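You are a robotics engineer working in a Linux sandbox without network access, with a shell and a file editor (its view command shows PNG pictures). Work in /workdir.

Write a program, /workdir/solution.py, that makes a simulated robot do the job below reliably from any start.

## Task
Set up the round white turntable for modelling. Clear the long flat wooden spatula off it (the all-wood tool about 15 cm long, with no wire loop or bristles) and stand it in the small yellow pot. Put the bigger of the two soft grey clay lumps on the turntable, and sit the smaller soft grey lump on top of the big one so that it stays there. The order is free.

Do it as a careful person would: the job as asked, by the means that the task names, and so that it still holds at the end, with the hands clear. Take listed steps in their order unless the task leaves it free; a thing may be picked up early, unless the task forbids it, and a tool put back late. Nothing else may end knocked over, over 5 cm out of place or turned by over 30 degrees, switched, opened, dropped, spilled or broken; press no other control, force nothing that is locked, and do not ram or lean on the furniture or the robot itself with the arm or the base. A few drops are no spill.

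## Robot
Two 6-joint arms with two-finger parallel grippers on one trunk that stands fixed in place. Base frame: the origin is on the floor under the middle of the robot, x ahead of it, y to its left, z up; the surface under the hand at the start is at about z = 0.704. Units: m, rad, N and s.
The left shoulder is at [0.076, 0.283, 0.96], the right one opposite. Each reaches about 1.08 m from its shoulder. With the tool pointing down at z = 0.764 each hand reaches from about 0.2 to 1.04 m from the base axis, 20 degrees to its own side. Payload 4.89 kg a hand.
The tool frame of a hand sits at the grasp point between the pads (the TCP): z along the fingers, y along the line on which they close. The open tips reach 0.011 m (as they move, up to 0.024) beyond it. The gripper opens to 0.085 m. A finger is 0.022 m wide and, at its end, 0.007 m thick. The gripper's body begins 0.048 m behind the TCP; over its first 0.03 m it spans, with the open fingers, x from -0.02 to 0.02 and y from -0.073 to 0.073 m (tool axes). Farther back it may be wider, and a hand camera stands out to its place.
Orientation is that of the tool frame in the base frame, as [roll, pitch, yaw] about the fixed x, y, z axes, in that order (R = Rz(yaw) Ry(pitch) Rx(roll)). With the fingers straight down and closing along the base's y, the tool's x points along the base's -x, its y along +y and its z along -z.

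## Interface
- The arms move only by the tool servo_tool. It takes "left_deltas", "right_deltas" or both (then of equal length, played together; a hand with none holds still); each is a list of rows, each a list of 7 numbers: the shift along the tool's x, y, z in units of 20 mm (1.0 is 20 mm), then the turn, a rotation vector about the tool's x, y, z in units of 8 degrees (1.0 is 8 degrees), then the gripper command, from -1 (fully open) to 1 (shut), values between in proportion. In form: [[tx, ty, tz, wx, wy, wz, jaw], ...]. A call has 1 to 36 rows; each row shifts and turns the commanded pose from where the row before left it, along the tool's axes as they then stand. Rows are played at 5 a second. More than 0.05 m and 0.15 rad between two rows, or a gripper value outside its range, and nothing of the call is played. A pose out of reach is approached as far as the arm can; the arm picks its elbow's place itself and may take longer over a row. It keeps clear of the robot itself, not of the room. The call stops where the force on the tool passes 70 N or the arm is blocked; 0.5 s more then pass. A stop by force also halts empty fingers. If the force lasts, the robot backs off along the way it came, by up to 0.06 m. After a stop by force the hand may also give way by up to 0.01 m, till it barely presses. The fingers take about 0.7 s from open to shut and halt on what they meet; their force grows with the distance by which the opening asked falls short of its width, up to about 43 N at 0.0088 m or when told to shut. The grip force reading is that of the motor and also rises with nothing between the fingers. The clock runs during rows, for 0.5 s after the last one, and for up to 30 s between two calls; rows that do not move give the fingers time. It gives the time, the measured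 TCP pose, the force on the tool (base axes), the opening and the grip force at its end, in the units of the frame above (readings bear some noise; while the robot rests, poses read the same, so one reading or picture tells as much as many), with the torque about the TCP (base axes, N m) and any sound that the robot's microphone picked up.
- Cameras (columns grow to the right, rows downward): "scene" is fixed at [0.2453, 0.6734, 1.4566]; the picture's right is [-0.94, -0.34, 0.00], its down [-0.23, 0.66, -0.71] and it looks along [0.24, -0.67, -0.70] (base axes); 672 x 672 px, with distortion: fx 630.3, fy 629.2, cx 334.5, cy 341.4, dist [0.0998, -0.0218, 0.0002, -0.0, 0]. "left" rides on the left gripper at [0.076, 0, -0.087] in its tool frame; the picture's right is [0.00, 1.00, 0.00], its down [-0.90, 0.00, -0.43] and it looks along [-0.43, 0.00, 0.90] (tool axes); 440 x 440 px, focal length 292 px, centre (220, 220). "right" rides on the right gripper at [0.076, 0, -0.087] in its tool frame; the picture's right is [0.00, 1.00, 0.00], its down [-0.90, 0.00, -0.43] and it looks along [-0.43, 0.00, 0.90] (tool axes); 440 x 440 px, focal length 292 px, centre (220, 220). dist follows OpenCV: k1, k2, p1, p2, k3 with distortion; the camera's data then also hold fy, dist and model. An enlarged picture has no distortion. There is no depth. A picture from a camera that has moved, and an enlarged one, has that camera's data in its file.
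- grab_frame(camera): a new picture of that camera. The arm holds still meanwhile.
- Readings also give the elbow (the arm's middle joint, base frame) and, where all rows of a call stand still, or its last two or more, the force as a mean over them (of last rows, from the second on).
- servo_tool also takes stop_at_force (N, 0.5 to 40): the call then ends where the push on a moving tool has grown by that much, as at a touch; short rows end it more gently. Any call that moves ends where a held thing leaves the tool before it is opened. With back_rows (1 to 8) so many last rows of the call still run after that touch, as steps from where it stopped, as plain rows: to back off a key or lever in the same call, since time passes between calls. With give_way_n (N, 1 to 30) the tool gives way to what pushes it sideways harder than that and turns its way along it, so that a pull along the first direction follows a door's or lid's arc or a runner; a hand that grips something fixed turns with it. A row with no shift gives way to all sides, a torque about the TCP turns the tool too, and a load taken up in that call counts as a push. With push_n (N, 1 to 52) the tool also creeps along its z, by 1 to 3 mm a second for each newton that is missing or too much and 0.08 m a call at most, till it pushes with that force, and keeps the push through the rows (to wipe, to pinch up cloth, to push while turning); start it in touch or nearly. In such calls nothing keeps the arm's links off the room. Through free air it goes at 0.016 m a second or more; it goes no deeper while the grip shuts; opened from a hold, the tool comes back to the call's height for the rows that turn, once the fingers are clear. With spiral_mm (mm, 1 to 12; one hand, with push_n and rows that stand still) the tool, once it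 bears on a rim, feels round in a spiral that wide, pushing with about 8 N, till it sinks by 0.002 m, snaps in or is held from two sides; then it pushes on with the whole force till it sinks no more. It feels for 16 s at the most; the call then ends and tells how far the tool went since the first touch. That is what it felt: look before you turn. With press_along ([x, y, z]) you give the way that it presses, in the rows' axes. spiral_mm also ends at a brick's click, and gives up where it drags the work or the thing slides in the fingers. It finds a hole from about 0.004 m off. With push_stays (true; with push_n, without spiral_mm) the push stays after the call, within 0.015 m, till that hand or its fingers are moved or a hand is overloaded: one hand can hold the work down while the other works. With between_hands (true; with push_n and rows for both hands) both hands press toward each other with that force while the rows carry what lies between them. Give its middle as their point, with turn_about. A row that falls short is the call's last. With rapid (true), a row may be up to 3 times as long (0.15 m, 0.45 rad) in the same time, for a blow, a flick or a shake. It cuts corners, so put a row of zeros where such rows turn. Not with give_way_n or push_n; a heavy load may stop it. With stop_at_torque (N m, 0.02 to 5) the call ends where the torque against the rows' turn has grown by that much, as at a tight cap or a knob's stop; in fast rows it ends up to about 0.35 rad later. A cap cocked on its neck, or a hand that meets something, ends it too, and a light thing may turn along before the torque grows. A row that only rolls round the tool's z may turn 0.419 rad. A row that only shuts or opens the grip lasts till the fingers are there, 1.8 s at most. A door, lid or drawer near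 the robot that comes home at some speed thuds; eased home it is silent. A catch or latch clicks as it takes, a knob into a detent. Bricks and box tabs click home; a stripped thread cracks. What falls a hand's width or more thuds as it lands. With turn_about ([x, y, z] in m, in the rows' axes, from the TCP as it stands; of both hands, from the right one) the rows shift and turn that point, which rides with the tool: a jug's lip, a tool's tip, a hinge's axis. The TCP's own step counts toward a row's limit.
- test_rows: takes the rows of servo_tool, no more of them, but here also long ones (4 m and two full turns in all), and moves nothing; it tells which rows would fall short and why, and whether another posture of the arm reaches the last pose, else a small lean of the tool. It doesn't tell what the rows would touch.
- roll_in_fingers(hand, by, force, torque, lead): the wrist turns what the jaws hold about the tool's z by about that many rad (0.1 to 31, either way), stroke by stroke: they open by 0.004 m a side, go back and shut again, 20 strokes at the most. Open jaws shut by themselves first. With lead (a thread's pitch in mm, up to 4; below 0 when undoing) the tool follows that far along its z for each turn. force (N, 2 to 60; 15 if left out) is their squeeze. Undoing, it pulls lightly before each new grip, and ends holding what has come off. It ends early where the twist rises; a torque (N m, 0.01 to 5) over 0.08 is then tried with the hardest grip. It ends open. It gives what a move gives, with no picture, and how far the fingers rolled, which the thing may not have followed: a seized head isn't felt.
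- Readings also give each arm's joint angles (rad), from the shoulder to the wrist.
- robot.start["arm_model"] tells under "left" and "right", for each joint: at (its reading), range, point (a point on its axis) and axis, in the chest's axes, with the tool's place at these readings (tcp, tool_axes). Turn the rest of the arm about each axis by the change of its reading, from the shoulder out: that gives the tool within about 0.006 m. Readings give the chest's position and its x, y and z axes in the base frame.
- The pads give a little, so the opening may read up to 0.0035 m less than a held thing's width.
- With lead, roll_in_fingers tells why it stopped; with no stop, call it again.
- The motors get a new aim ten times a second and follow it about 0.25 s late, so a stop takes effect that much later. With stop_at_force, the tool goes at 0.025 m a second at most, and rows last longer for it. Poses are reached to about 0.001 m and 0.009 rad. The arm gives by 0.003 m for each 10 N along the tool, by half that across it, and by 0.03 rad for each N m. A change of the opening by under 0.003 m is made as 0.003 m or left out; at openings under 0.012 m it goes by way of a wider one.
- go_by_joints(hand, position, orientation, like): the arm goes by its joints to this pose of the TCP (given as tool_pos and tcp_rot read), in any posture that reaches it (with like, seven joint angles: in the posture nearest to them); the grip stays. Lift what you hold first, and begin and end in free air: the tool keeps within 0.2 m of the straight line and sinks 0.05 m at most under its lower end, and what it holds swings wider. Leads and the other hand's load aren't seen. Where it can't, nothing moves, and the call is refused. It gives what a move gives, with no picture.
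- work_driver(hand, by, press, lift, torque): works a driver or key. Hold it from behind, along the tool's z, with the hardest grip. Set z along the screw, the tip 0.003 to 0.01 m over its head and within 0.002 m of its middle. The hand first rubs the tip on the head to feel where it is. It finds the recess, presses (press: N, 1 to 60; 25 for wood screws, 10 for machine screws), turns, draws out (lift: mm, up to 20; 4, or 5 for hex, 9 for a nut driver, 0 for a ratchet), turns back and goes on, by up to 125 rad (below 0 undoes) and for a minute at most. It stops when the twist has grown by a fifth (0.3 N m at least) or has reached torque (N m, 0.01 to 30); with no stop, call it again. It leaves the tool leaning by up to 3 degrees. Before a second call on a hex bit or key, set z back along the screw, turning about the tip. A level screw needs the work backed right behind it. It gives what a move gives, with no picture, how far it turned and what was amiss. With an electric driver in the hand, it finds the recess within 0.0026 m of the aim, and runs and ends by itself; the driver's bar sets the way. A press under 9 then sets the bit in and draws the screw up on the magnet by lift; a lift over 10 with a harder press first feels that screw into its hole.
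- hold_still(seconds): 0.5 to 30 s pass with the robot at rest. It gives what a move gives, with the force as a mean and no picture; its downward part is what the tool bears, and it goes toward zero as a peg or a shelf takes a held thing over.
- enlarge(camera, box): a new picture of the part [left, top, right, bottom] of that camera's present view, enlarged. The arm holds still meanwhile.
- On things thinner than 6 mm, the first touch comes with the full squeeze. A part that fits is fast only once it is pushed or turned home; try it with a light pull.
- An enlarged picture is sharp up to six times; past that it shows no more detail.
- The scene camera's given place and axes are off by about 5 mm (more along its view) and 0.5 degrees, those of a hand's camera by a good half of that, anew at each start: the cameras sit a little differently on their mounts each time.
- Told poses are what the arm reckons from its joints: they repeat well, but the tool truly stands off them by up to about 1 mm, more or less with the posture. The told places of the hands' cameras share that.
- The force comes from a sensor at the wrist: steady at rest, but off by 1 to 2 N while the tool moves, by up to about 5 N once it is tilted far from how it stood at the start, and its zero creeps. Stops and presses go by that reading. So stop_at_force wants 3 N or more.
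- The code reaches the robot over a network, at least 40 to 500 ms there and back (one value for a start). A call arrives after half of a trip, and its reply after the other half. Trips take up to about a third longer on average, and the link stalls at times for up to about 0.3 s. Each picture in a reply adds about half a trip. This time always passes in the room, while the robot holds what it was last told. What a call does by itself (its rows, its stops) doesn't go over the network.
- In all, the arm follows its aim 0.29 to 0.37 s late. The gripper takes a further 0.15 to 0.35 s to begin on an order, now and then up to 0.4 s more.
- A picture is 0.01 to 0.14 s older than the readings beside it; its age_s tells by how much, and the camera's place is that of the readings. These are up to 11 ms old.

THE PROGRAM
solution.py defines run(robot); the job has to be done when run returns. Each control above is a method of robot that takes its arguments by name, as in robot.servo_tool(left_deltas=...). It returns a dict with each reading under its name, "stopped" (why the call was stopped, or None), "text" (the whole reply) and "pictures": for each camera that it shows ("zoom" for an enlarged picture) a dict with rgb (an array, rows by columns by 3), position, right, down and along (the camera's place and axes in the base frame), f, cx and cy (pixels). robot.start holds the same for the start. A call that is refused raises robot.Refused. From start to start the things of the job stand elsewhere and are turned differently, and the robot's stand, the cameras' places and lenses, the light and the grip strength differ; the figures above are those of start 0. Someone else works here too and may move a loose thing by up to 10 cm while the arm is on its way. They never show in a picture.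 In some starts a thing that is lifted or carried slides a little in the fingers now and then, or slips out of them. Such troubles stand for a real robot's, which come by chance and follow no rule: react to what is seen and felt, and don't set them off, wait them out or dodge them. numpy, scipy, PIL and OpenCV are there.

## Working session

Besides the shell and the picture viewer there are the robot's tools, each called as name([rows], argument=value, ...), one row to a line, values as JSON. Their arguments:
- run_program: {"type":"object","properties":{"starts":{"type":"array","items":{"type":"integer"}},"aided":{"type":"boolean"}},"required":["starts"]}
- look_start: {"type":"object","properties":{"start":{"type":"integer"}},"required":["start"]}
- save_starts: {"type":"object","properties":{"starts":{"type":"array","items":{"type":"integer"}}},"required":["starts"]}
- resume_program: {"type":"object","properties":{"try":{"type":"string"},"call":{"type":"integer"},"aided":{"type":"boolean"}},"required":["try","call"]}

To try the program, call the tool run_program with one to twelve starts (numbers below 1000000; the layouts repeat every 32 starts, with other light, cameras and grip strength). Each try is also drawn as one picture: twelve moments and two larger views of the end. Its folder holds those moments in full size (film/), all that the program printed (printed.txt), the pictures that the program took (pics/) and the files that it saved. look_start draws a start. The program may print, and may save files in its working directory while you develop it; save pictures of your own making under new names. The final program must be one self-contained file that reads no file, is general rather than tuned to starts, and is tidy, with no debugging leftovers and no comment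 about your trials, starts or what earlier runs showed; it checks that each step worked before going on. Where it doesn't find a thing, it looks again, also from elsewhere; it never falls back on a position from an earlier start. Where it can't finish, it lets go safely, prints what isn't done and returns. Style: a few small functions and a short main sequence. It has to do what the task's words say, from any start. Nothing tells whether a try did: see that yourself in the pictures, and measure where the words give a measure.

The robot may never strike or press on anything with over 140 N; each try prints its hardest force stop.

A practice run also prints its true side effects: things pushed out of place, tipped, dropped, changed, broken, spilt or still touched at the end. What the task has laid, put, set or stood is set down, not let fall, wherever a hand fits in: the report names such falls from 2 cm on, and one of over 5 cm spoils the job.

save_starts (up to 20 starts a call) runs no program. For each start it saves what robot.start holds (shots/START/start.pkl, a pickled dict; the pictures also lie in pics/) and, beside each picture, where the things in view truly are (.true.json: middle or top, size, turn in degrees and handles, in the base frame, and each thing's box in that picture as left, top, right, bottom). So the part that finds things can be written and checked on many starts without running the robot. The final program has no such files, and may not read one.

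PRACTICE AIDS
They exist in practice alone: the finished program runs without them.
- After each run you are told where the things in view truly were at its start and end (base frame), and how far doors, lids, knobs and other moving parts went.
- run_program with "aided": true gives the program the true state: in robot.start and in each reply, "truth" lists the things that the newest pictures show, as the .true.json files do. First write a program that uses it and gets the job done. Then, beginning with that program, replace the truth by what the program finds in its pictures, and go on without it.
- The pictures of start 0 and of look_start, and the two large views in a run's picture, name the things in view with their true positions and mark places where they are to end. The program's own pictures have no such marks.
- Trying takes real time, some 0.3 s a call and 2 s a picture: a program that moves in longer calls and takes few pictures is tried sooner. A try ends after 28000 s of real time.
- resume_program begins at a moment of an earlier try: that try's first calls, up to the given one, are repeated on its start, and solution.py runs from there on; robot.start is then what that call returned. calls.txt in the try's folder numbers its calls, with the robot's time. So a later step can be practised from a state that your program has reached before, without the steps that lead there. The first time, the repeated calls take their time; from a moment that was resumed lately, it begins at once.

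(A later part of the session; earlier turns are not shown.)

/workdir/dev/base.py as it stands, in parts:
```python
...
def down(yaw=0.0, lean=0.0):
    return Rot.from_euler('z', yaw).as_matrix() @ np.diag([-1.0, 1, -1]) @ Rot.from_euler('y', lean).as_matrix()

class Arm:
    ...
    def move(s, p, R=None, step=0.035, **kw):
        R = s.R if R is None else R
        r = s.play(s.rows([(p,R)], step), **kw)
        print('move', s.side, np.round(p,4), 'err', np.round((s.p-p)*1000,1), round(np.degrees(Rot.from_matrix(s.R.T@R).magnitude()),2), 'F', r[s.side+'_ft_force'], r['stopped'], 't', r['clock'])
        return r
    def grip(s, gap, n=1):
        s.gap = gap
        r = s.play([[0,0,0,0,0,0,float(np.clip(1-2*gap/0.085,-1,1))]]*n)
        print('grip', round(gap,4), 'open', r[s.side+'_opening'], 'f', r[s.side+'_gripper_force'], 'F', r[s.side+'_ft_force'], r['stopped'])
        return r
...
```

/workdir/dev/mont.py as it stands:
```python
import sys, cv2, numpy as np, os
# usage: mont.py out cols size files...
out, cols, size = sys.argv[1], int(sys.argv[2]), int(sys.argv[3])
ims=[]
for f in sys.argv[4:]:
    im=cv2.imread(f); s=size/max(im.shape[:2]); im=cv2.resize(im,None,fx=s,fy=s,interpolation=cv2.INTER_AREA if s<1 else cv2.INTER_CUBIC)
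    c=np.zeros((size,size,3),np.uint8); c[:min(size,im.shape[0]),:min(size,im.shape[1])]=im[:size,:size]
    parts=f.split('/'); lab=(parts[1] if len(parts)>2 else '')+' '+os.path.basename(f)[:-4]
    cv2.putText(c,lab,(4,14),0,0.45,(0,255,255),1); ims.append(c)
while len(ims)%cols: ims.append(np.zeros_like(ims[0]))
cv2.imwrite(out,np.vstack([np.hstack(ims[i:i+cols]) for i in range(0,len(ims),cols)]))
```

run_program(starts=[0], aided=true)

```text
start 0: the program ran to its end; ended at 105 s after 61 calls; force stops 0; side effects: none; picture: runs/005_start0/film.png
truly, at the start (base frame, m): wooden modelling spatula middle [0.673, 0.165, 0.783], turned 68.0 degrees; pinch pot top [0.395, -0.19, 0.709], turned -90.0 degrees; big clay lump middle [0.394, 0.047, 0.715]; middle of the turntable top [0.728, 0.147, 0.78], turned -90.0 degrees; small clay lump middle [0.425, -0.071, 0.714]; frosted can cap middle [0.744, -0.346, 0.901], turned -90.0 degrees; varnish spray button middle [0.744, -0.346, 0.902], slid to -0.0 (shut 0.0, open 0.003); neon pink paint cap middle [0.741, -0.246, 0.858], turned -90.0 degrees; dark purple paint cap middle [0.685, -0.28, 0.845], turned -90.0 degrees; glue cap middle [0.698, -0.218, 0.825], turned -90.0 degrees; neon yellow paint cap middle [0.622, -0.367, 0.854], turned -90.0 degrees; flat wooden stick middle [0.701, 0.379, 0.788], turned 22.0 degrees; lime pencil middle [0.665, -0.16, 0.803], turned 0.0 degrees; dark purple paint bottle middle [0.685, -0.28, 0.794], turned -90.0 degrees; blue paint tube middle [0.59, -0.306, 0.813], turned -98.0 degrees; neon pink paint bottle middle [0.741, -0.246, 0.801], turned -90.0 degrees
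truly, at the end (base frame, m): wooden modelling spatula middle [0.673, 0.166, 0.783], turned 68.0 degrees; pinch pot top [0.395, -0.19, 0.709], turned -90.0 degrees; big clay lump middle [0.394, 0.048, 0.715]; middle of the turntable top [0.728, 0.147, 0.78], turned -90.0 degrees; small clay lump middle [0.76, 0.144, 0.791]; turntable plate middle [0.728, 0.147, 0.772], turned to -0.1 degrees (shut 0.0, open 360.0); yellow pinch pot middle [0.395, -0.19, 0.734], turned -90.0 degrees; turntable middle [0.728, 0.147, 0.743], turned -90.0 degrees; craft mat middle [0.802, 0.152, 0.721], turned -82.0 degrees; wooden paintbrush middle [0.921, 0.17, 0.798], turned -113.0 degrees; dark blue paintbrush middle [0.928, 0.159, 0.804], turned -115.0 degrees; long blue paintbrush middle [0.934, 0.156, 0.808], turned -114.0 degrees; white tissue ball middle [0.595, -0.242, 0.77], turned -90.0 degrees; blue round paintbrush middle [0.942, 0.16, 0.801], turned -113.0 degrees; short blue paintbrush middle [0.93, 0.177, 0.78], turned -114.0 degrees; opened yellow paint tube middle [0.927, 0.246, 0.784], turned -90.0 degrees
truly, parts that move: varnish spray button slides from 0 (shut) to 3 (open) mm: -0 at the start, -0 to -0 on the way, -0 at the end; turntable plate turns from 0 (shut) to 360 (open) degrees: -0 at the start, -0.1 to -0 on the way, -0.1 at the end
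.12 F [0.1, 0.3, -0.6] None t 91.9
   T {'name': 'wooden modelling spatula', 'centre': [0.673, 0.166, 0.783], 'size': [0.15, 0.014, 0.006], 'yaw': 68.0, 'tilt': 0, 'foot_top_z': [0.78, 0.786]}
   T {'name': 'pinch pot', 'top': [0.395, -0.19, 0.709], 'size': [0.032, 0.032], 'yaw': -90.0}
   T {'name': 'big clay lump', 'centre': [0.394, 0.048, 0.715], 'corners': [[0.441, 0.046, 0.708], [0.352, 0.078, 0.708], [0.353, 0.039, 0.713], [0.408, 0.015, 0.708]], 'top_z': 0.736}
   T {'name': 'small clay lump', 'centre': [0.761, 0.146, 0.799], 'corners': [[0.779, 0.153, 0.797], [0.748, 0.163, 0.794], [0.741, 0.142, 0.799], [0.776, 0.13, 0.798]], 'top_z': 0.816}
   T {'name': 'yellow pinch pot', 'centre': [0.395, -0.19, 0.734], 'size': [0.068, 0.065, 0.061], 'yaw': -90.0, 'tilt': 0, 'foot_top_z': [0.704, 0.765]}
grip 0.06 open 0.0599 f 0.1 F [0.2, 0.3, 0.1] None
move left [0.76  0.147 0.92 ] err [-0.4  0.1  0.3] 0.12 F [0.0, 0.0, -0.7] None t 97.6
   T {'name': 'wooden modelling spatula', 'centre': [0.673, 0.166, 0.783], 'size': [0.15, 0.014, 0.006], 'yaw': 68.0, 'tilt': 0, 'foot_top_z': [0.78, 0.786]}
   T {'name': 'pinch pot', 'top': [0.395, -0.19, 0.709], 'size': [0.032, 0.032], 'yaw': -90.0}
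   T {'name': 'big clay lump', 'centre': [0.394, 0.048, 0.715], 'corners': [[0.441, 0.046, 0.708], [0.352, 0.078, 0.708], [0.353, 0.039, 0.713], [0.408, 0.015, 0.708]], 'top_z': 0.736}
   T {'name': 'small clay lump', 'centre': [0.76, 0.144, 0.791], 'corners': [[0.778, 0.151, 0.789], [0.748, 0.162, 0.786], [0.741, 0.14, 0.791], [0.775, 0.127, 0.79]], 'top_z': 0.807}
   T {'name': 'yellow pinch pot', 'centre': [0.395, -0.19, 0.734], 'size': [0.068, 0.065, 0.061], 'yaw': -90.0, 'tilt': 0, 'foot_top_z': [0.704, 0.765]}
   T {'name': 'wooden modelling spatula', 'centre': [0.673, 0.166, 0.783], 'size': [0.15, 0.014, 0.006], 'yaw': 68.0, 'tilt': 0, 'foot_top_z': [0.78, 0.786]}
   T {'name': 'pinch pot', 'top': [0.395, -0.19, 0.709], 'size': [0.032, 0.032], 'yaw': -90.0}
   T {'name': 'big clay lump', 'centre': [0.394, 0.048, 0.715], 'corners': [[0.441, 0.046, 0.708], [0.352, 0.078, 0.708], [0.353, 0.039, 0.713], [0.408, 0.015, 0.708]], 'top_z': 0.736}
   T {'name': 'small clay lump', 'centre': [0.76, 0.144, 0.791], 'corners': [[0.778, 0.151, 0.789], [0.748, 0.162, 0.786], [0.741, 0.14, 0.791], [0.775, 0.127, 0.79]], 'top_z': 0.807}
   T {'name': 'yellow pinch pot', 'centre': [0.395, -0.19, 0.734], 'size': [0.068, 0.065, 0.061], 'yaw': -90.0, 'tilt': 0, 'foot_top_z': [0.704, 0.765]}
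```

```bash
cd /workdir; grep -v -E "spatula|pinch pot" runs/005_start0/printed.txt | sed -e "s/'corners'.*'top_z'/top/" | cut -c1-150 | head -60;  python3 dev/mont.py dev/v.png 5 330 $(ls runs/005_start0/pics/*.png | grep -v 000_ | head -15)
```

```text
move right [ 0.45 -0.3   1.05] err [ 0.1  0.3 -0.1] 0.11 F [0.5, 0.2, -0.2] None t 2.3
move right [ 0.42 -0.25  0.9 ] err [ 0.1 -0.1  0. ] 0.42 F [0.6, -1.7, 0.2] None t 5.6
move left [0.52 0.05 1.  ] err [-0.9 -0.1  0.6] 0.15 F [0.1, 0.3, 0.0] None t 8.6
move left [0.392 0.048 0.8  ] err [ 0.5 -0.6  0. ] 0.23 F [0.3, 0.0, 0.0] None t 11.1
move left [0.392 0.048 0.765] err [0.4 0.5 0. ] 0.54 F [-0.4, 0.1, 0.0] None t 13.2
move left [0.392 0.048 0.724] err [ 0.6 -0.2 -0.9] 0.33 F [0.3, 0.1, 0.3] None t 16.6
   T {'name': 'big clay lump', 'centre': [0.394, 0.047, 0.715], top: 0.736}
   T {'name': 'small clay lump', 'centre': [0.425, -0.071, 0.714], top: 0.73}
grip 0.078 open 0.0783 f 0.1 F [0.4, 0.3, 0.1] None
grip 0.074 open 0.0745 f 1.2 F [0.4, 1.5, 1.1] None
grip 0.07 open 0.0707 f 1.8 F [1.2, 2.1, 1.5] None
grip 0.066 open 0.0667 f 4.0 F [-0.1, 2.5, 3.2] None
grip 0.062 open 0.0637 f 6.7 F [-0.6, 1.9, 5.1] None
grip 0.058 open 0.0597 f 9.8 F [0.7, 2.1, 7.0] None
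   T {'name': 'big clay lump', 'centre': [0.394, 0.046, 0.716], top: 0.736}
   T {'name': 'small clay lump', 'centre': [0.425, -0.071, 0.714], top: 0.73}
move left [0.392 0.048 0.76 ] err [-0.1  0.2 -7.8] 0.51 F [0.1, 0.6, -0.6] stopped in row 5 (left hand): the held thing left the tool; the commanded p
   T {'name': 'big clay lump', 'centre': [0.394, 0.048, 0.715], top: 0.736}
   T {'name': 'small clay lump', 'centre': [0.425, -0.071, 0.714], top: 0.73}
[0.1, 0.5, -0.7] 0.0575 0.2
   T {'name': 'big clay lump', 'centre': [0.394, 0.048, 0.715], top: 0.736}
   T {'name': 'small clay lump', 'centre': [0.425, -0.071, 0.714], top: 0.73}
move left [0.392 0.048 0.85 ] err [-0.3  0.3  0.6] 0.24 F [0.0, 0.4, -0.8] None t 38.5
move left [0.76  0.147 0.85 ] err [0.6 0.3 0.3] 0.04 F [-0.1, 0.0, -0.3] None t 43.6
   T {'name': 'big clay lump', 'centre': [0.394, 0.048, 0.715], top: 0.736}
   T {'name': 'small clay lump', 'centre': [0.425, -0.071, 0.714], top: 0.73}
move left [0.76  0.147 0.79 ] err [0.5 0.  9.2] 0.12 F [0.2, 0.1, 1.0] stopped in row 16 (left hand): the force on the tool changed by as much as was 
   T {'name': 'big clay lump', 'centre': [0.394, 0.048, 0.715], top: 0.736}
   T {'name': 'small clay lump', 'centre': [0.425, -0.071, 0.714], top: 0.73}
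grip 0.085 open 0.0853 f 0.1 F [-0.1, 0.3, -0.2] None
move left [0.76  0.147 0.9  ] err [ 0.4 -0.3 -0.2] 0.15 F [-0.1, 0.3, -0.7] None t 54.4
   T {'name': 'big clay lump', 'centre': [0.394, 0.048, 0.715], top: 0.736}
   T {'name': 'small clay lump', 'centre': [0.425, -0.071, 0.714], top: 0.73}
move left [ 0.425 -0.071  0.9  ] err [-0.7  0.2  0.6] 0.04 F [0.5, 0.0, -0.4] None t 59.0
grip 0.07 open 0.0705 f 0.2 F [0.4, -0.2, -0.1] None
move left [ 0.425 -0.071  0.77 ] err [-0.1 -0.1  0. ] 0.18 F [0.0, 0.0, 0.2] None t 62.5
move left [ 0.425 -0.071  0.725] err [ 0.1 -0.4  0. ] 0.15 F [0.2, 0.2, 0.0] None t 66.2
grip 0.05 open 0.0505 f 0.1 F [-0.3, 0.1, 0.0] None
grip 0.046 open 0.0464 f 0.1 F [0.7, 0.5, 1.5] None
grip 0.042 open 0.0424 f 0.2 F [0.1, 0.0, 1.5] None
grip 0.038 open 0.0375 f 1.8 F [0.1, -0.1, 3.7] None
grip 0.034 open 0.0351 f 5.3 F [-0.5, 0.8, 5.0] None
grip 0.03 open 0.0316 f 7.7 F [-0.4, 0.5, 5.8] None
   T {'name': 'big clay lump', 'centre': [0.394, 0.048, 0.715], top: 0.736}
   T {'name': 'small clay lump', 'centre': [0.425, -0.071, 0.716], top: 0.732}
move left [ 0.425 -0.071  0.88 ] err [-0.5  0.2 -1.9] 0.12 F [0.6, -0.1, -0.9] None t 80.2
   T {'name': 'big clay lump', 'centre': [0.394, 0.048, 0.715], top: 0.736}
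   T {'name': 'small clay lump', 'centre': [0.424, -0.071, 0.866], top: 0.883}
move left [0.76  0.147 0.88 ] err [ 0.5 -0.4  0.3] 0.04 F [-0.2, -0.2, -0.3] None t 86.7
move left [0.76  0.147 0.81 ] err [ 0.7 -0.8  0.8] 0.12 F [0.1, 0.3, -0.6] None t 91.9
   T {'name': 'big clay lump', 'centre': [0.394, 0.048, 0.715], top: 0.736}
   T {'name': 'small clay lump', 'centre': [0.761, 0.146, 0.799], top: 0.816}
grip 0.06 open 0.0599 f 0.1 F [0.2, 0.3, 0.1] None
move left [0.76  0.147 0.92 ] err [-0.4  0.1  0.3] 0.12 F [0.0, 0.0, -0.7] None t 97.6
   T {'name': 'big clay lump', 'centre': [0.394, 0.048, 0.715], top: 0.736}
   T {'name': 'small clay lump', 'centre': [0.76, 0.144, 0.791], top: 0.807}
   T {'name': 'big clay lump', 'centre': [0.394, 0.048, 0.715], top: 0.736}
   T {'name': 'small clay lump', 'centre': [0.76, 0.144, 0.791], top: 0.807}
```

View /workdir/dev/v.png

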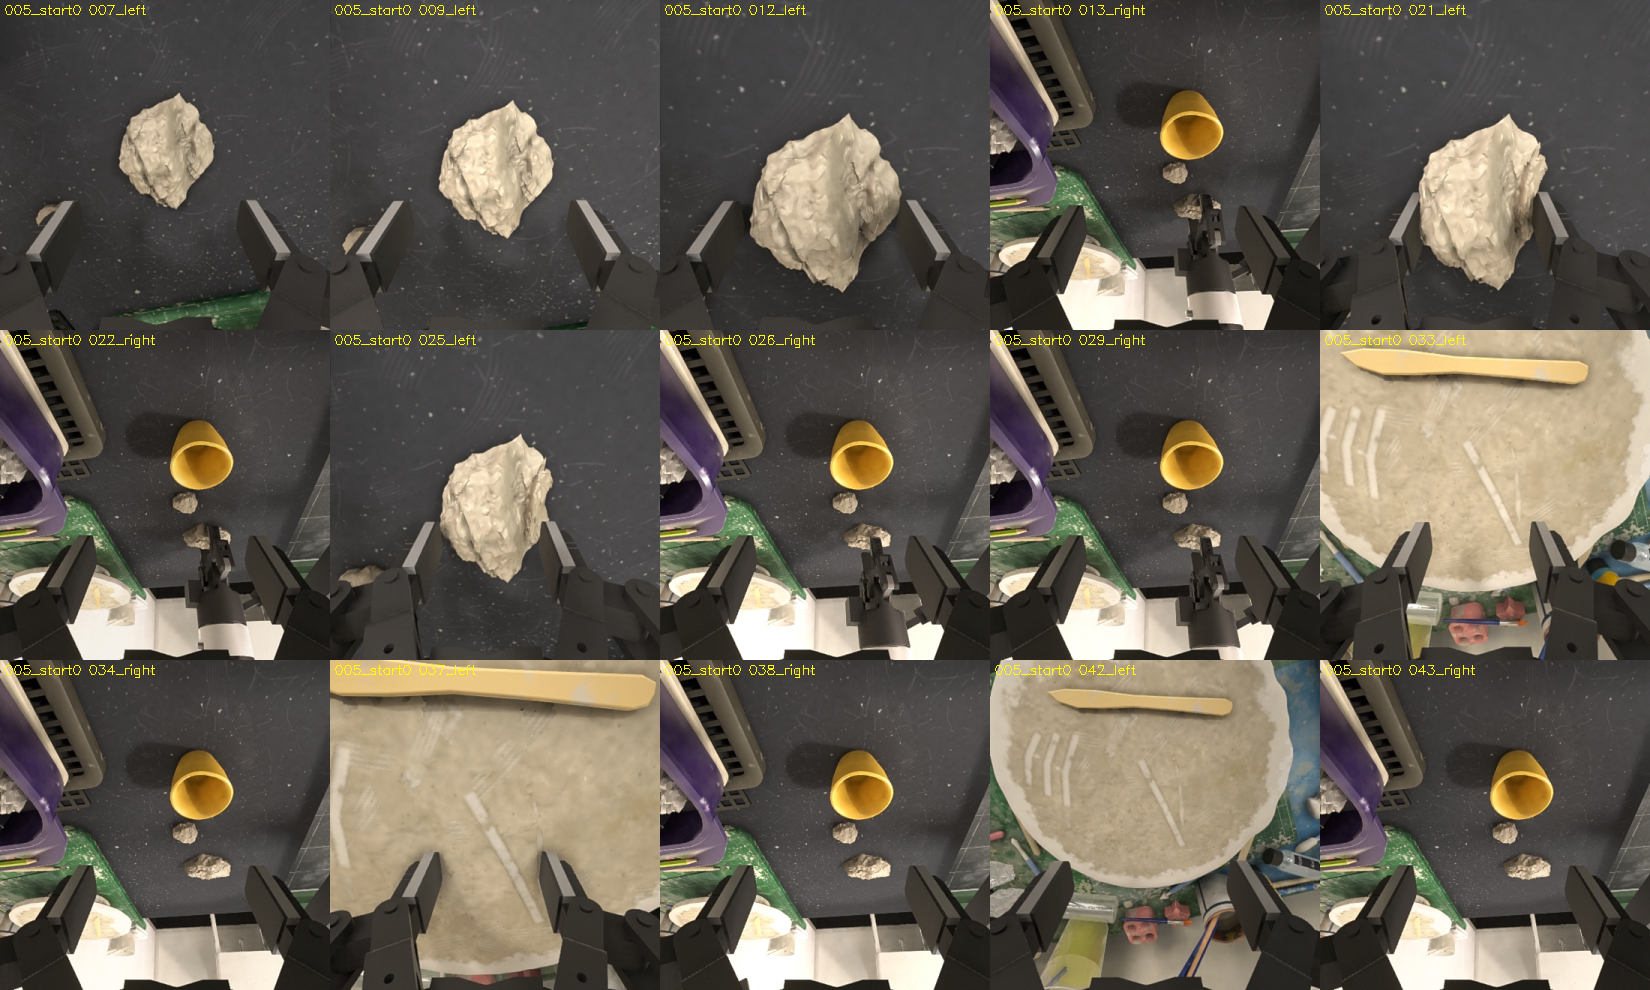

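```bash
cd /workdir; grep "held thing" runs/005_start0/printed.txt; head -20 runs/005_start0/calls.txt
cat >> dev/base.py <<'E'
def tr(robot, names=('clay lump',), cam='left'):
    r=robot.grab_frame(camera=cam)
    for t in r['truth']:
        if any(n in t['name'] for n in names): print('   T',t['name'],t.get('centre'),t.get('top_z'),t.get('tilt'),t.get('yaw'),t.get('foot_top_z'))
    return r
E
cat dev/base.py > solution.py; cat >> solution.py <<'E'

def run(robot):
    L=Arm(robot,'left'); Rr=Arm(robot,'right')
    R=L.R
    for g in (0.07,0.062,0.056,0.052,0.048):
        L.grip(g)
    tr(robot)
    for z in (0.73,0.74,0.76):
        r=L.move([0.392,0.048,z], R, step=0.004); print(r['left_opening'], r['left_gripper_force']); tr(robot)
    for i in range(3):
        r=robot.hold_still(seconds=4); print(r['left_ft_force'], r['left_opening'], r['left_gripper_force']); tr(robot)
    L.move([0.392,0.048,0.84], R, step=0.015)
    r=L.move([0.76,0.147,0.84], R, step=0.02); print(r['left_opening'], r['left_gripper_force']); tr(robot)
    L.move([0.76,0.147,0.79], R, step=0.004, stop_at_force=4); tr(robot)
    L.grip(0.085)
    L.move([0.76,0.147,0.9], R, step=0.015); tr(robot)
E
```

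```text
move left [0.392 0.048 0.76 ] err [-0.1  0.2 -7.8] 0.51 F [0.1, 0.6, -0.6] stopped in row 5 (left hand): the held thing left the tool; the commanded pose is now the measured one t 30.3
1 2.3 s servo_tool
2 5.6 s servo_tool
3 8.6 s servo_tool
4 11.1 s servo_tool
5 11.5 s grab_frame
6 13.2 s servo_tool
7 13.5 s grab_frame
8 16.6 s servo_tool
9 17.0 s grab_frame
10 17.6 s grab_frame
11 19.4 s servo_tool
12 21.4 s servo_tool
13 22.8 s servo_tool
14 24.2 s servo_tool
15 25.9 s servo_tool
16 27.4 s servo_tool
17 27.7 s grab_frame
18 28.3 s grab_frame
19 30.3 s servo_tool
20 30.8 s grab_frame
```

resume_program(try="runs/005_start0", call=8, aided=true)

```text
start 0: the program ran to its end; ended at 68 s after 26 calls; force stops 0; side effects: none; picture: runs/006_start0/film.png
truly, at the start (base frame, m): wooden modelling spatula middle [0.673, 0.165, 0.783], turned 68.0 degrees; pinch pot top [0.395, -0.19, 0.709], turned -90.0 degrees; big clay lump middle [0.394, 0.047, 0.715]; middle of the turntable top [0.728, 0.147, 0.78], turned -90.0 degrees; small clay lump middle [0.425, -0.071, 0.714]; frosted can cap middle [0.744, -0.346, 0.901], turned -90.0 degrees; varnish spray button middle [0.744, -0.346, 0.902], slid to -0.0 (shut 0.0, open 0.003); neon pink paint cap middle [0.741, -0.246, 0.858], turned -90.0 degrees; dark purple paint cap middle [0.685, -0.28, 0.845], turned -90.0 degrees; glue cap middle [0.698, -0.218, 0.825], turned -90.0 degrees; neon yellow paint cap middle [0.622, -0.367, 0.854], turned -90.0 degrees; flat wooden stick middle [0.701, 0.379, 0.788], turned 22.0 degrees; lime pencil middle [0.665, -0.16, 0.803], turned 0.0 degrees; dark purple paint bottle middle [0.685, -0.28, 0.794], turned -90.0 degrees; blue paint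 tube middle [0.59, -0.306, 0.813], turned -98.0 degrees; neon pink paint bottle middle [0.741, -0.246, 0.801], turned -90.0 degrees
truly, at the end (base frame, m): wooden modelling spatula middle [0.673, 0.165, 0.783], turned 69.0 degrees; pinch pot top [0.395, -0.19, 0.709], turned -90.0 degrees; big clay lump middle [0.764, 0.146, 0.794]; middle of the turntable top [0.728, 0.147, 0.78], turned -89.0 degrees; small clay lump middle [0.425, -0.071, 0.714]; turntable plate middle [0.728, 0.147, 0.772], turned to 0.6 degrees (shut 0.0, open 360.0); turntable middle [0.728, 0.147, 0.743], turned -90.0 degrees; yellow pinch pot middle [0.395, -0.19, 0.734], turned -90.0 degrees; craft mat middle [0.802, 0.152, 0.721], turned -82.0 degrees; wooden paintbrush middle [0.921, 0.17, 0.798], turned -113.0 degrees; dark blue paintbrush middle [0.928, 0.159, 0.804], turned -115.0 degrees; long blue paintbrush middle [0.934, 0.156, 0.808], turned -114.0 degrees; blue round paintbrush middle [0.942, 0.16, 0.801], turned -113.0 degrees; short blue paintbrush middle [0.93, 0.177, 0.78], turned -114.0 degrees; white tissue ball middle [0.595, -0.242, 0.77], turned -90.0 degrees; pointed modelling tool middle [0.908, 0.16, 0.727], turned -69.0 degrees
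truly, parts that move: varnish spray button slides from 0 (shut) to 3 (open) mm: -0 at the start, -0 to -0 on the way, -0 at the end; turntable plate turns from 0 (shut) to 360 (open) degrees: -0 at the start, -0.3 to 0.6 on the way, 0.6 at the end
grip 0.07 open 0.0707 f 1.8 F [0.9, 2.6, 1.7] None
grip 0.062 open 0.0632 f 6.1 F [-0.9, 1.2, 5.1] None
grip 0.056 open 0.0575 f 8.5 F [-0.7, 1.9, 7.9] None
grip 0.052 open 0.0543 f 11.4 F [-0.4, 3.3, 9.4] None
grip 0.048 open 0.0513 f 11.4 F [0.6, 3.6, 9.4] None
   T big clay lump [0.396, 0.048, 0.718] 0.739 None None None
   T small clay lump [0.425, -0.071, 0.714] 0.73 None None None
move left [0.392 0.048 0.73 ] err [-0.2  0.1 -2.4] 0.33 F [1.3, 1.0, 1.5] None t 28.3
0.0505 7.4
   T big clay lump [0.396, 0.048, 0.719] 0.74 None None None
   T small clay lump [0.425, -0.071, 0.714] 0.73 None None None
move left [0.392 0.048 0.74 ] err [-0.7 -0.3 -1.1] 0.28 F [-0.2, 0.0, -1.9] None t 30.7
0.0497 6.3
   T big clay lump [0.396, 0.047, 0.731] 0.751 None None None
   T small clay lump [0.425, -0.071, 0.714] 0.73 None None None
move left [0.392 0.048 0.76 ] err [0.1 0.1 0.3] 0.28 F [-0.1, 0.2, -2.5] None t 33.6
0.0497 5.9
   T big clay lump [0.396, 0.048, 0.752] 0.772 None None None
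   T small clay lump [0.425, -0.071, 0.714] 0.73 None None None
[0.0, 0.4, -2.1] 0.0497 6.3
   T big clay lump [0.396, 0.048, 0.752] 0.772 None None None
   T small clay lump [0.425, -0.071, 0.714] 0.73 None None None
[0.1, -0.2, -2.3] 0.0497 6.0
   T big clay lump [0.396, 0.048, 0.752] 0.772 None None None
   T small clay lump [0.425, -0.071, 0.714] 0.73 None None None
[0.2, 0.0, -2.6] 0.0497 6.0
   T big clay lump [0.396, 0.048, 0.752] 0.772 None None None
   T small clay lump [0.425, -0.071, 0.714] 0.73 None None None
move left [0.392 0.048 0.84 ] err [ 0.1  0.4 -0.2] 0.41 F [0.1, 0.4, -2.4] None t 52.9
move left [0.76  0.147 0.84 ] err [-0.5  1.2  0.2] 0.24 F [-0.1, -0.1, -2.1] None t 58.0
0.0497 5.5
   T big clay lump [0.764, 0.148, 0.832] 0.852 None None None
   T small clay lump [0.425, -0.071, 0.714] 0.73 None None None
move left [0.76  0.147 0.79 ] err [-0.1 -0.2 14.3] 0.21 F [0.0, 0.1, -0.4] stopped in row 12 (left hand): the force on the tool changed by as much as was asked; the commanded pose now lies on the row's line, as far along as the tool got t 61.8
   T big clay lump [0.765, 0.147, 0.796] 0.816 None None None
   T small clay lump [0.425, -0.071, 0.714] 0.73 None None None
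grip 0.085 open 0.0853 f 0.0 F [0.0, -0.1, -0.2] None
move left [0.76  0.147 0.9  ] err [-0.3  0.  -0.5] 0.21 F [0.1, 0.2, -0.5] None t 66.7
   T big clay lump [0.764, 0.146, 0.794] 0.815 None None None
   T small clay lump [0.425, -0.071, 0.714] 0.73 None None None
```

```bash
cd /workdir; ls runs runs/006_start0/pics | tr '\n' ' '; python3 dev/mont.py dev/v.png 3 440 $(ls runs/006_start0/pics/*left.png | grep -v 000_ | tail -10 | sed -n '1p;3p;7p;8p;9p;10p')
```

```text
runs: 002_start1 004_start0 005_start0 006_start0  runs/006_start0/pics: 019_left.json 019_left.png 022_left.json 022_left.png 024_left.json 024_left.png 027_left.json 027_left.png 030_left.json 030_left.png 033_left.json 033_left.png 036_left.json 036_left.png 040_left.json 040_left.png 042_left.json 042_left.png 046_left.json 046_left.png 
```

View /workdir/dev/v.png

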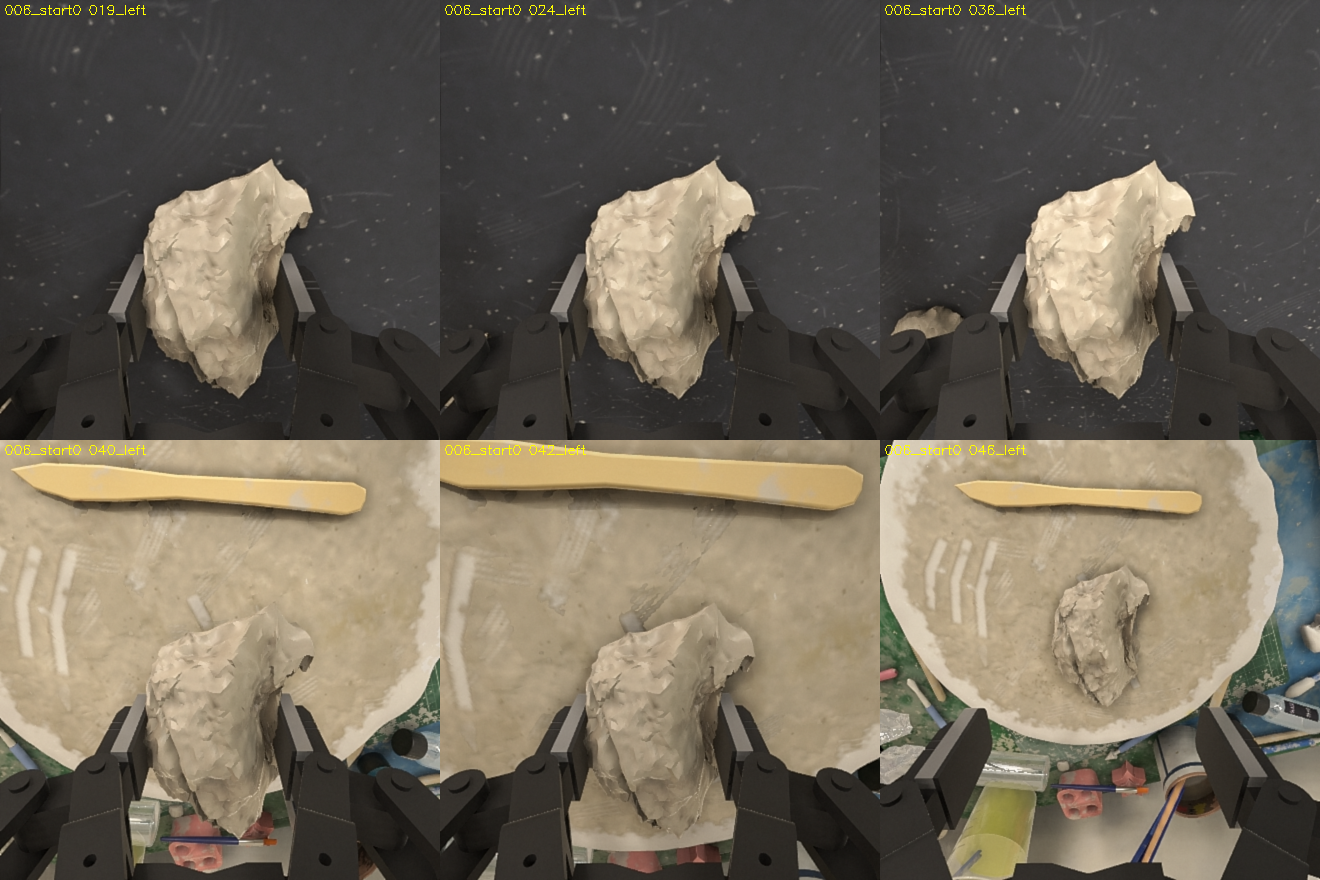

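```bash
cd /workdir; tail -3 runs/006_start0/calls.txt
cat dev/base.py > solution.py; cat >> solution.py <<'E'

def run(robot):
    L=Arm(robot,'left'); Rr=Arm(robot,'right')
    R=L.R
    c=np.array([0.76,0.147,0.88])
    for d in ([0,0,0],[0,0.035,0],[0,-0.035,0],[0.035,0,0]):
        L.move(c+d,R); robot.grab_frame(camera='left')
    c=np.array([0.425,-0.071,0.80]); R=down(np.radians(-65))
    L.move([0.425,-0.071,0.9], R); L.grip(0.07)
    for d in ([0,0.03,0],[0,-0.03,0],[0,0,0]):
        L.move(c+d,R); robot.grab_frame(camera='left')
    L.move([0.425,-0.072,0.728], R, step=0.005, stop_at_force=5)
    for g in (0.04,0.034,0.03):
        L.grip(g)
    tr(robot)
    r=L.move([0.425,-0.071,0.87], R, step=0.015); print(r['left_opening'], r['left_gripper_force']);tr(robot)
    R=down(np.radians(-18))
    Rr.move([0.6,-0.05,0.9], down(np.radians(50),-0.6))
    L.move([0.764,0.145,0.87], R, step=0.02); tr(robot); robot.grab_frame(camera='right')
    L.move([0.764,0.145,0.82], R, step=0.002, stop_at_force=4); tr(robot); robot.enlarge(camera='right',box=[110,110,330,330])
    L.grip(0.06); tr(robot); robot.enlarge(camera='right',box=[110,110,330,330])
    L.move([0.764,0.145,0.92], R, step=0.015); tr(robot)
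    robot.hold_still(seconds=10); tr(robot); robot.enlarge(camera='right',box=[110,110,330,330])
E
```

```text
32 64.3 s servo_tool
33 66.7 s servo_tool
34 67.1 s grab_frame
```

resume_program(try="runs/006_start0", call=34, aided=true)

```text
start 0: the program ran to its end; ended at 128 s after 38 calls; force stops 2, the hardest at 83 N; side effects: none; picture: runs/007_start0/film.png
truly, at the start (base frame, m): wooden modelling spatula middle [0.673, 0.165, 0.783], turned 68.0 degrees; pinch pot top [0.395, -0.19, 0.709], turned -90.0 degrees; big clay lump middle [0.394, 0.047, 0.715]; middle of the turntable top [0.728, 0.147, 0.78], turned -90.0 degrees; small clay lump middle [0.425, -0.071, 0.714]; frosted can cap middle [0.744, -0.346, 0.901], turned -90.0 degrees; varnish spray button middle [0.744, -0.346, 0.902], slid to -0.0 (shut 0.0, open 0.003); neon pink paint cap middle [0.741, -0.246, 0.858], turned -90.0 degrees; dark purple paint cap middle [0.685, -0.28, 0.845], turned -90.0 degrees; glue cap middle [0.698, -0.218, 0.825], turned -90.0 degrees; neon yellow paint cap middle [0.622, -0.367, 0.854], turned -90.0 degrees; flat wooden stick middle [0.701, 0.379, 0.788], turned 22.0 degrees; lime pencil middle [0.665, -0.16, 0.803], turned 0.0 degrees; dark purple paint bottle middle [0.685, -0.28, 0.794], turned -90.0 degrees; blue paint tube middle [0.59, -0.306, 0.813], turned -98.0 degrees; neon pink paint bottle middle [0.741, -0.246, 0.801], turned -90.0 degrees
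truly, at the end (base frame, m): wooden modelling spatula middle [0.673, 0.165, 0.783], turned 69.0 degrees; pinch pot top [0.395, -0.19, 0.709], turned -90.0 degrees; big clay lump middle [0.764, 0.146, 0.794]; middle of the turntable top [0.728, 0.147, 0.78], turned -89.0 degrees; small clay lump middle [0.554, 0.021, 0.721]; lime pencil middle [0.665, -0.16, 0.803], turned 0.0 degrees; wire loop tool middle [0.731, -0.028, 0.724], turned 173.0 degrees; black pastel box middle [0.648, -0.213, 0.77], turned -78.0 degrees; pink modelling pick middle [0.754, -0.102, 0.724], turned -92.0 degrees; small glue bottle middle [0.698, -0.218, 0.782], turned -90.0 degrees; turntable plate middle [0.728, 0.147, 0.772], turned to 0.6 degrees (shut 0.0, open 360.0); white tissue ball middle [0.595, -0.242, 0.77], turned -90.0 degrees; short modelling tool middle [0.816, -0.054, 0.724], turned -178.0 degrees; neon pink paint bottle middle [0.741, -0.246, 0.801], turned -90.0 degrees; short strip of wrapping film middle [0.793, -0.138, 0.722]; black lattice crate panel middle [0.75, -0.18, 0.706], turned -92.0 degrees
truly, parts that move: varnish spray button slides from 0 (shut) to 3 (open) mm: -0 at the start, -0 to -0 on the way, -0 at the end; turntable plate turns from 0 (shut) to 360 (open) degrees: -0 at the start, -0.3 to 0.6 on the way, 0.6 at the end
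.0 F [0.5, 0.3, -0.3] None
move left [ 0.425 -0.041  0.8  ] err [ 0.   0.2 -0.2] 0.27 F [0.5, 0.1, -0.1] None t 82.7
move left [ 0.425 -0.101  0.8  ] err [ 0.3 -0.3 -0.2] 0.43 F [0.6, 0.6, 0.0] None t 84.8
move left [ 0.425 -0.071  0.8  ] err [-0.6  0.3 -0.1] 0.24 F [0.4, 0.0, -0.2] None t 86.7
move left [ 0.425 -0.072  0.728] err [ 0.2  0.2 -0.6] 0.19 F [0.1, 0.3, 0.1] None t 91.3
grip 0.04 open 0.0405 f 0.1 F [0.0, 0.1, 0.3] None
grip 0.034 open 0.0351 f 3.5 F [0.0, 0.2, 0.8] None
grip 0.03 open 0.0308 f 5.6 F [0.1, 0.3, 0.8] None
   T big clay lump [0.764, 0.146, 0.794] 0.815 None None None
   T small clay lump [0.425, -0.071, 0.716] 0.732 None None None
move left [ 0.425 -0.071  0.87 ] err [-0.6 -0.3  0. ] 0.15 F [0.4, 0.0, -1.0] None t 100.1
0.0305 3.8
   T big clay lump [0.764, 0.146, 0.794] 0.815 None None None
   T small clay lump [0.424, -0.07, 0.858] 0.874 None None None
move right [ 0.6  -0.05  0.9 ] err [-0.1  0.6 -1. ] 0.14 F [0.2, -2.8, -1.7] None t 103.7
move left [0.764 0.145 0.87 ] err [-246.8 -158.3    6.2] 39.02 F [-2.0, -0.8, -0.6] stopped in row 9 (right hand): the force on the tool passed its limit at 83 N (the readings are from after the stop) (hand on the other arm); the commanded pose is now the measured one t 106.3
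   T big clay lump [0.764, 0.146, 0.794] 0.815 None None None
   T small clay lump [0.517, -0.012, 0.862] 0.877 None None None
move left [0.764 0.145 0.82 ] err [-246.9 -157.8   54. ] 36.65 F [-1.6, -0.9, -0.8] stopped in row 4 (left hand): the force on the tool changed by as much as was asked (hand on the other arm); the commanded pose now lies on the row's line, as far along as the tool got t 109.1
   T big clay lump [0.764, 0.146, 0.794] 0.815 None None None
   T small clay lump [0.518, -0.011, 0.862] 0.877 None None None
grip 0.06 open 0.0605 f 0.1 F [-2.0, -1.3, -0.3] None
   T big clay lump [0.764, 0.146, 0.794] 0.815 None None None
   T small clay lump [0.554, 0.022, 0.721] 0.739 None None None
move left [0.764 0.145 0.92 ] err [-209.1 -135.1  -33. ] 37.11 F [-0.6, -0.6, -1.4] stopped in row 7 (left hand): the force on the tool passed its limit at 76 N (the readings are from after the stop) (hand on the other arm); the commanded pose is now the measured one t 115.3
   T big clay lump [0.764, 0.146, 0.794] 0.815 None None None
   T small clay lump [0.554, 0.021, 0.721] 0.739 None None None
   T big clay lump [0.764, 0.146, 0.794] 0.815 None None None
   T small clay lump [0.554, 0.021, 0.721] 0.739 None None None
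```

```bash
cd /workdir; sed -n '55,60p' runs/007_start0/calls.txt; ls runs/007_start0/pics/*.png | xargs -n1 basename | tr '\n' ' '
cat dev/base.py > solution.py; cat >> solution.py <<'E'

def run(robot):
    L=Arm(robot,'left'); L.gap=0.03
    R=down(np.radians(-18))
    L.move([0.764,0.145,0.87], R, step=0.02); tr(robot)
    L.move([0.764,0.145,0.82], R, step=0.002, stop_at_force=4); tr(robot)
    r=robot.hold_still(seconds=1); print(r['left_ft_force'])
    L.grip(0.06); tr(robot)
    L.move([0.764,0.145,0.92], R, step=0.015); tr(robot)
    robot.hold_still(seconds=10); tr(robot)
    L.move([0.74,0.145,0.90], down(np.radians(-18),-0.7), step=0.015); tr(robot)
E
```

```text
55 96.9 s grab_frame
56 100.1 s servo_tool
57 100.7 s grab_frame
58 103.7 s servo_tool
59 106.3 s servo_tool
60 106.7 s grab_frame
047_left.png 049_left.png 052_left.png 054_left.png 056_left.png 061_left.png 064_left.png 066_left.png 073_left.png 075_left.png 079_left.png 080_right.png 082_left.png 084_zoom.png 086_left.png 087_zoom.png 090_left.png 093_left.png 094_zoom.png 
```

resume_program(try="runs/007_start0", call=57, aided=true)

```text
start 0: the program ran to its end; ended at 134 s after 13 calls; force stops 0; side effects: none; picture: runs/008_start0/film.png
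truly, at the start (base frame, m): wooden modelling spatula middle [0.673, 0.165, 0.783], turned 68.0 degrees; pinch pot top [0.395, -0.19, 0.709], turned -90.0 degrees; big clay lump middle [0.394, 0.047, 0.715]; middle of the turntable top [0.728, 0.147, 0.78], turned -90.0 degrees; small clay lump middle [0.425, -0.071, 0.714]; frosted can cap middle [0.744, -0.346, 0.901], turned -90.0 degrees; varnish spray button middle [0.744, -0.346, 0.902], slid to -0.0 (shut 0.0, open 0.003); neon pink paint cap middle [0.741, -0.246, 0.858], turned -90.0 degrees; dark purple paint cap middle [0.685, -0.28, 0.845], turned -90.0 degrees; glue cap middle [0.698, -0.218, 0.825], turned -90.0 degrees; neon yellow paint cap middle [0.622, -0.367, 0.854], turned -90.0 degrees; flat wooden stick middle [0.701, 0.379, 0.788], turned 22.0 degrees; lime pencil middle [0.665, -0.16, 0.803], turned 0.0 degrees; dark purple paint bottle middle [0.685, -0.28, 0.794], turned -90.0 degrees; blue paint tube middle [0.59, -0.306, 0.813], turned -98.0 degrees; neon pink paint bottle middle [0.741, -0.246, 0.801], turned -90.0 degrees
truly, at the end (base frame, m): wooden modelling spatula middle [0.673, 0.164, 0.783], turned 70.0 degrees; pinch pot top [0.395, -0.19, 0.709], turned -90.0 degrees; big clay lump middle [0.764, 0.146, 0.794]; middle of the turntable top [0.728, 0.147, 0.78], turned -89.0 degrees; small clay lump middle [0.765, 0.144, 0.825]; turntable plate middle [0.728, 0.147, 0.772], turned to 1.2 degrees (shut 0.0, open 360.0); turntable middle [0.728, 0.147, 0.743], turned -90.0 degrees; yellow pinch pot middle [0.395, -0.19, 0.734], turned -90.0 degrees; craft mat middle [0.802, 0.152, 0.721], turned -82.0 degrees; wooden paintbrush middle [0.921, 0.17, 0.798], turned -113.0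 degrees; dark blue paintbrush middle [0.928, 0.159, 0.804], turned -115.0 degrees; long blue paintbrush middle [0.934, 0.156, 0.808], turned -114.0 degrees; white tissue ball middle [0.595, -0.242, 0.77], turned -90.0 degrees; short blue paintbrush middle [0.93, 0.177, 0.78], turned -114.0 degrees; blue round paintbrush middle [0.942, 0.16, 0.801], turned -113.0 degrees; pointed modelling tool middle [0.908, 0.16, 0.727], turned -69.0 degrees
truly, parts that move: varnish spray button slides from 0 (shut) to 3 (open) mm: -0 at the start, -0 to -0 on the way, -0 at the end; turntable plate turns from 0 (shut) to 360 (open) degrees: 0.6 at the start, 0 to 1.2 on the way, 1.2 at the end
move left [0.764 0.145 0.87 ] err [-1.   1.   0.5] 0.24 F [0.1, 0.0, -1.0] None t 106.2
   T big clay lump [0.764, 0.146, 0.794] 0.815 None None None
   T small clay lump [0.762, 0.146, 0.858] 0.875 None None None
move left [0.764 0.145 0.82 ] err [-0.7  0.5 16.2] 0.25 F [0.1, -0.1, 1.1] stopped in row 21 (left hand): the force on the tool changed by as much as was asked; the commanded pose now lies on the row's line, as far along as the tool got t 111.9
   T big clay lump [0.764, 0.146, 0.794] 0.814 None None None
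   T small clay lump [0.762, 0.146, 0.825] 0.841 None None None
[-0.2, -0.2, 1.3]
grip 0.06 open 0.0605 f 0.0 F [0.4, 0.1, 0.0] None
   T big clay lump [0.764, 0.146, 0.794] 0.814 None None None
   T small clay lump [0.765, 0.144, 0.825] 0.842 None None None
move left [0.764 0.145 0.92 ] err [-0.5 -0.4  0.4] 0.36 F [0.4, 0.3, -0.7] None t 119.1
   T big clay lump [0.764, 0.146, 0.794] 0.814 None None None
   T small clay lump [0.765, 0.144, 0.825] 0.842 None None None
   T big clay lump [0.764, 0.146, 0.794] 0.814 None None None
   T small clay lump [0.765, 0.144, 0.825] 0.842 None None None
move left [0.74  0.145 0.9  ] err [0.2 0.7 0.2] 0.24 F [3.7, -0.8, -0.2] None t 133.5
   T big clay lump [0.764, 0.146, 0.794] 0.814 None None None
   T small clay lump [0.765, 0.144, 0.825] 0.842 None None None
```

```bash
cd /workdir; d=$(ls -d runs/* | tail -1); cat $d/printed.txt | cut -c1-170;  python3 dev/mont.py dev/v.png 3 440 $(ls $d/pics/*left.png | tail -6)
```

```text
move left [0.764 0.145 0.87 ] err [-1.   1.   0.5] 0.24 F [0.1, 0.0, -1.0] None t 106.2
   T big clay lump [0.764, 0.146, 0.794] 0.815 None None None
   T small clay lump [0.762, 0.146, 0.858] 0.875 None None None
move left [0.764 0.145 0.82 ] err [-0.7  0.5 16.2] 0.25 F [0.1, -0.1, 1.1] stopped in row 21 (left hand): the force on the tool changed by as much as was asked; the comma
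   T big clay lump [0.764, 0.146, 0.794] 0.814 None None None
   T small clay lump [0.762, 0.146, 0.825] 0.841 None None None
[-0.2, -0.2, 1.3]
grip 0.06 open 0.0605 f 0.0 F [0.4, 0.1, 0.0] None
   T big clay lump [0.764, 0.146, 0.794] 0.814 None None None
   T small clay lump [0.765, 0.144, 0.825] 0.842 None None None
move left [0.764 0.145 0.92 ] err [-0.5 -0.4  0.4] 0.36 F [0.4, 0.3, -0.7] None t 119.1
   T big clay lump [0.764, 0.146, 0.794] 0.814 None None None
   T small clay lump [0.765, 0.144, 0.825] 0.842 None None None
   T big clay lump [0.764, 0.146, 0.794] 0.814 None None None
   T small clay lump [0.765, 0.144, 0.825] 0.842 None None None
move left [0.74  0.145 0.9  ] err [0.2 0.7 0.2] 0.24 F [3.7, -0.8, -0.2] None t 133.5
   T big clay lump [0.764, 0.146, 0.794] 0.814 None None None
   T small clay lump [0.765, 0.144, 0.825] 0.842 None None None
```

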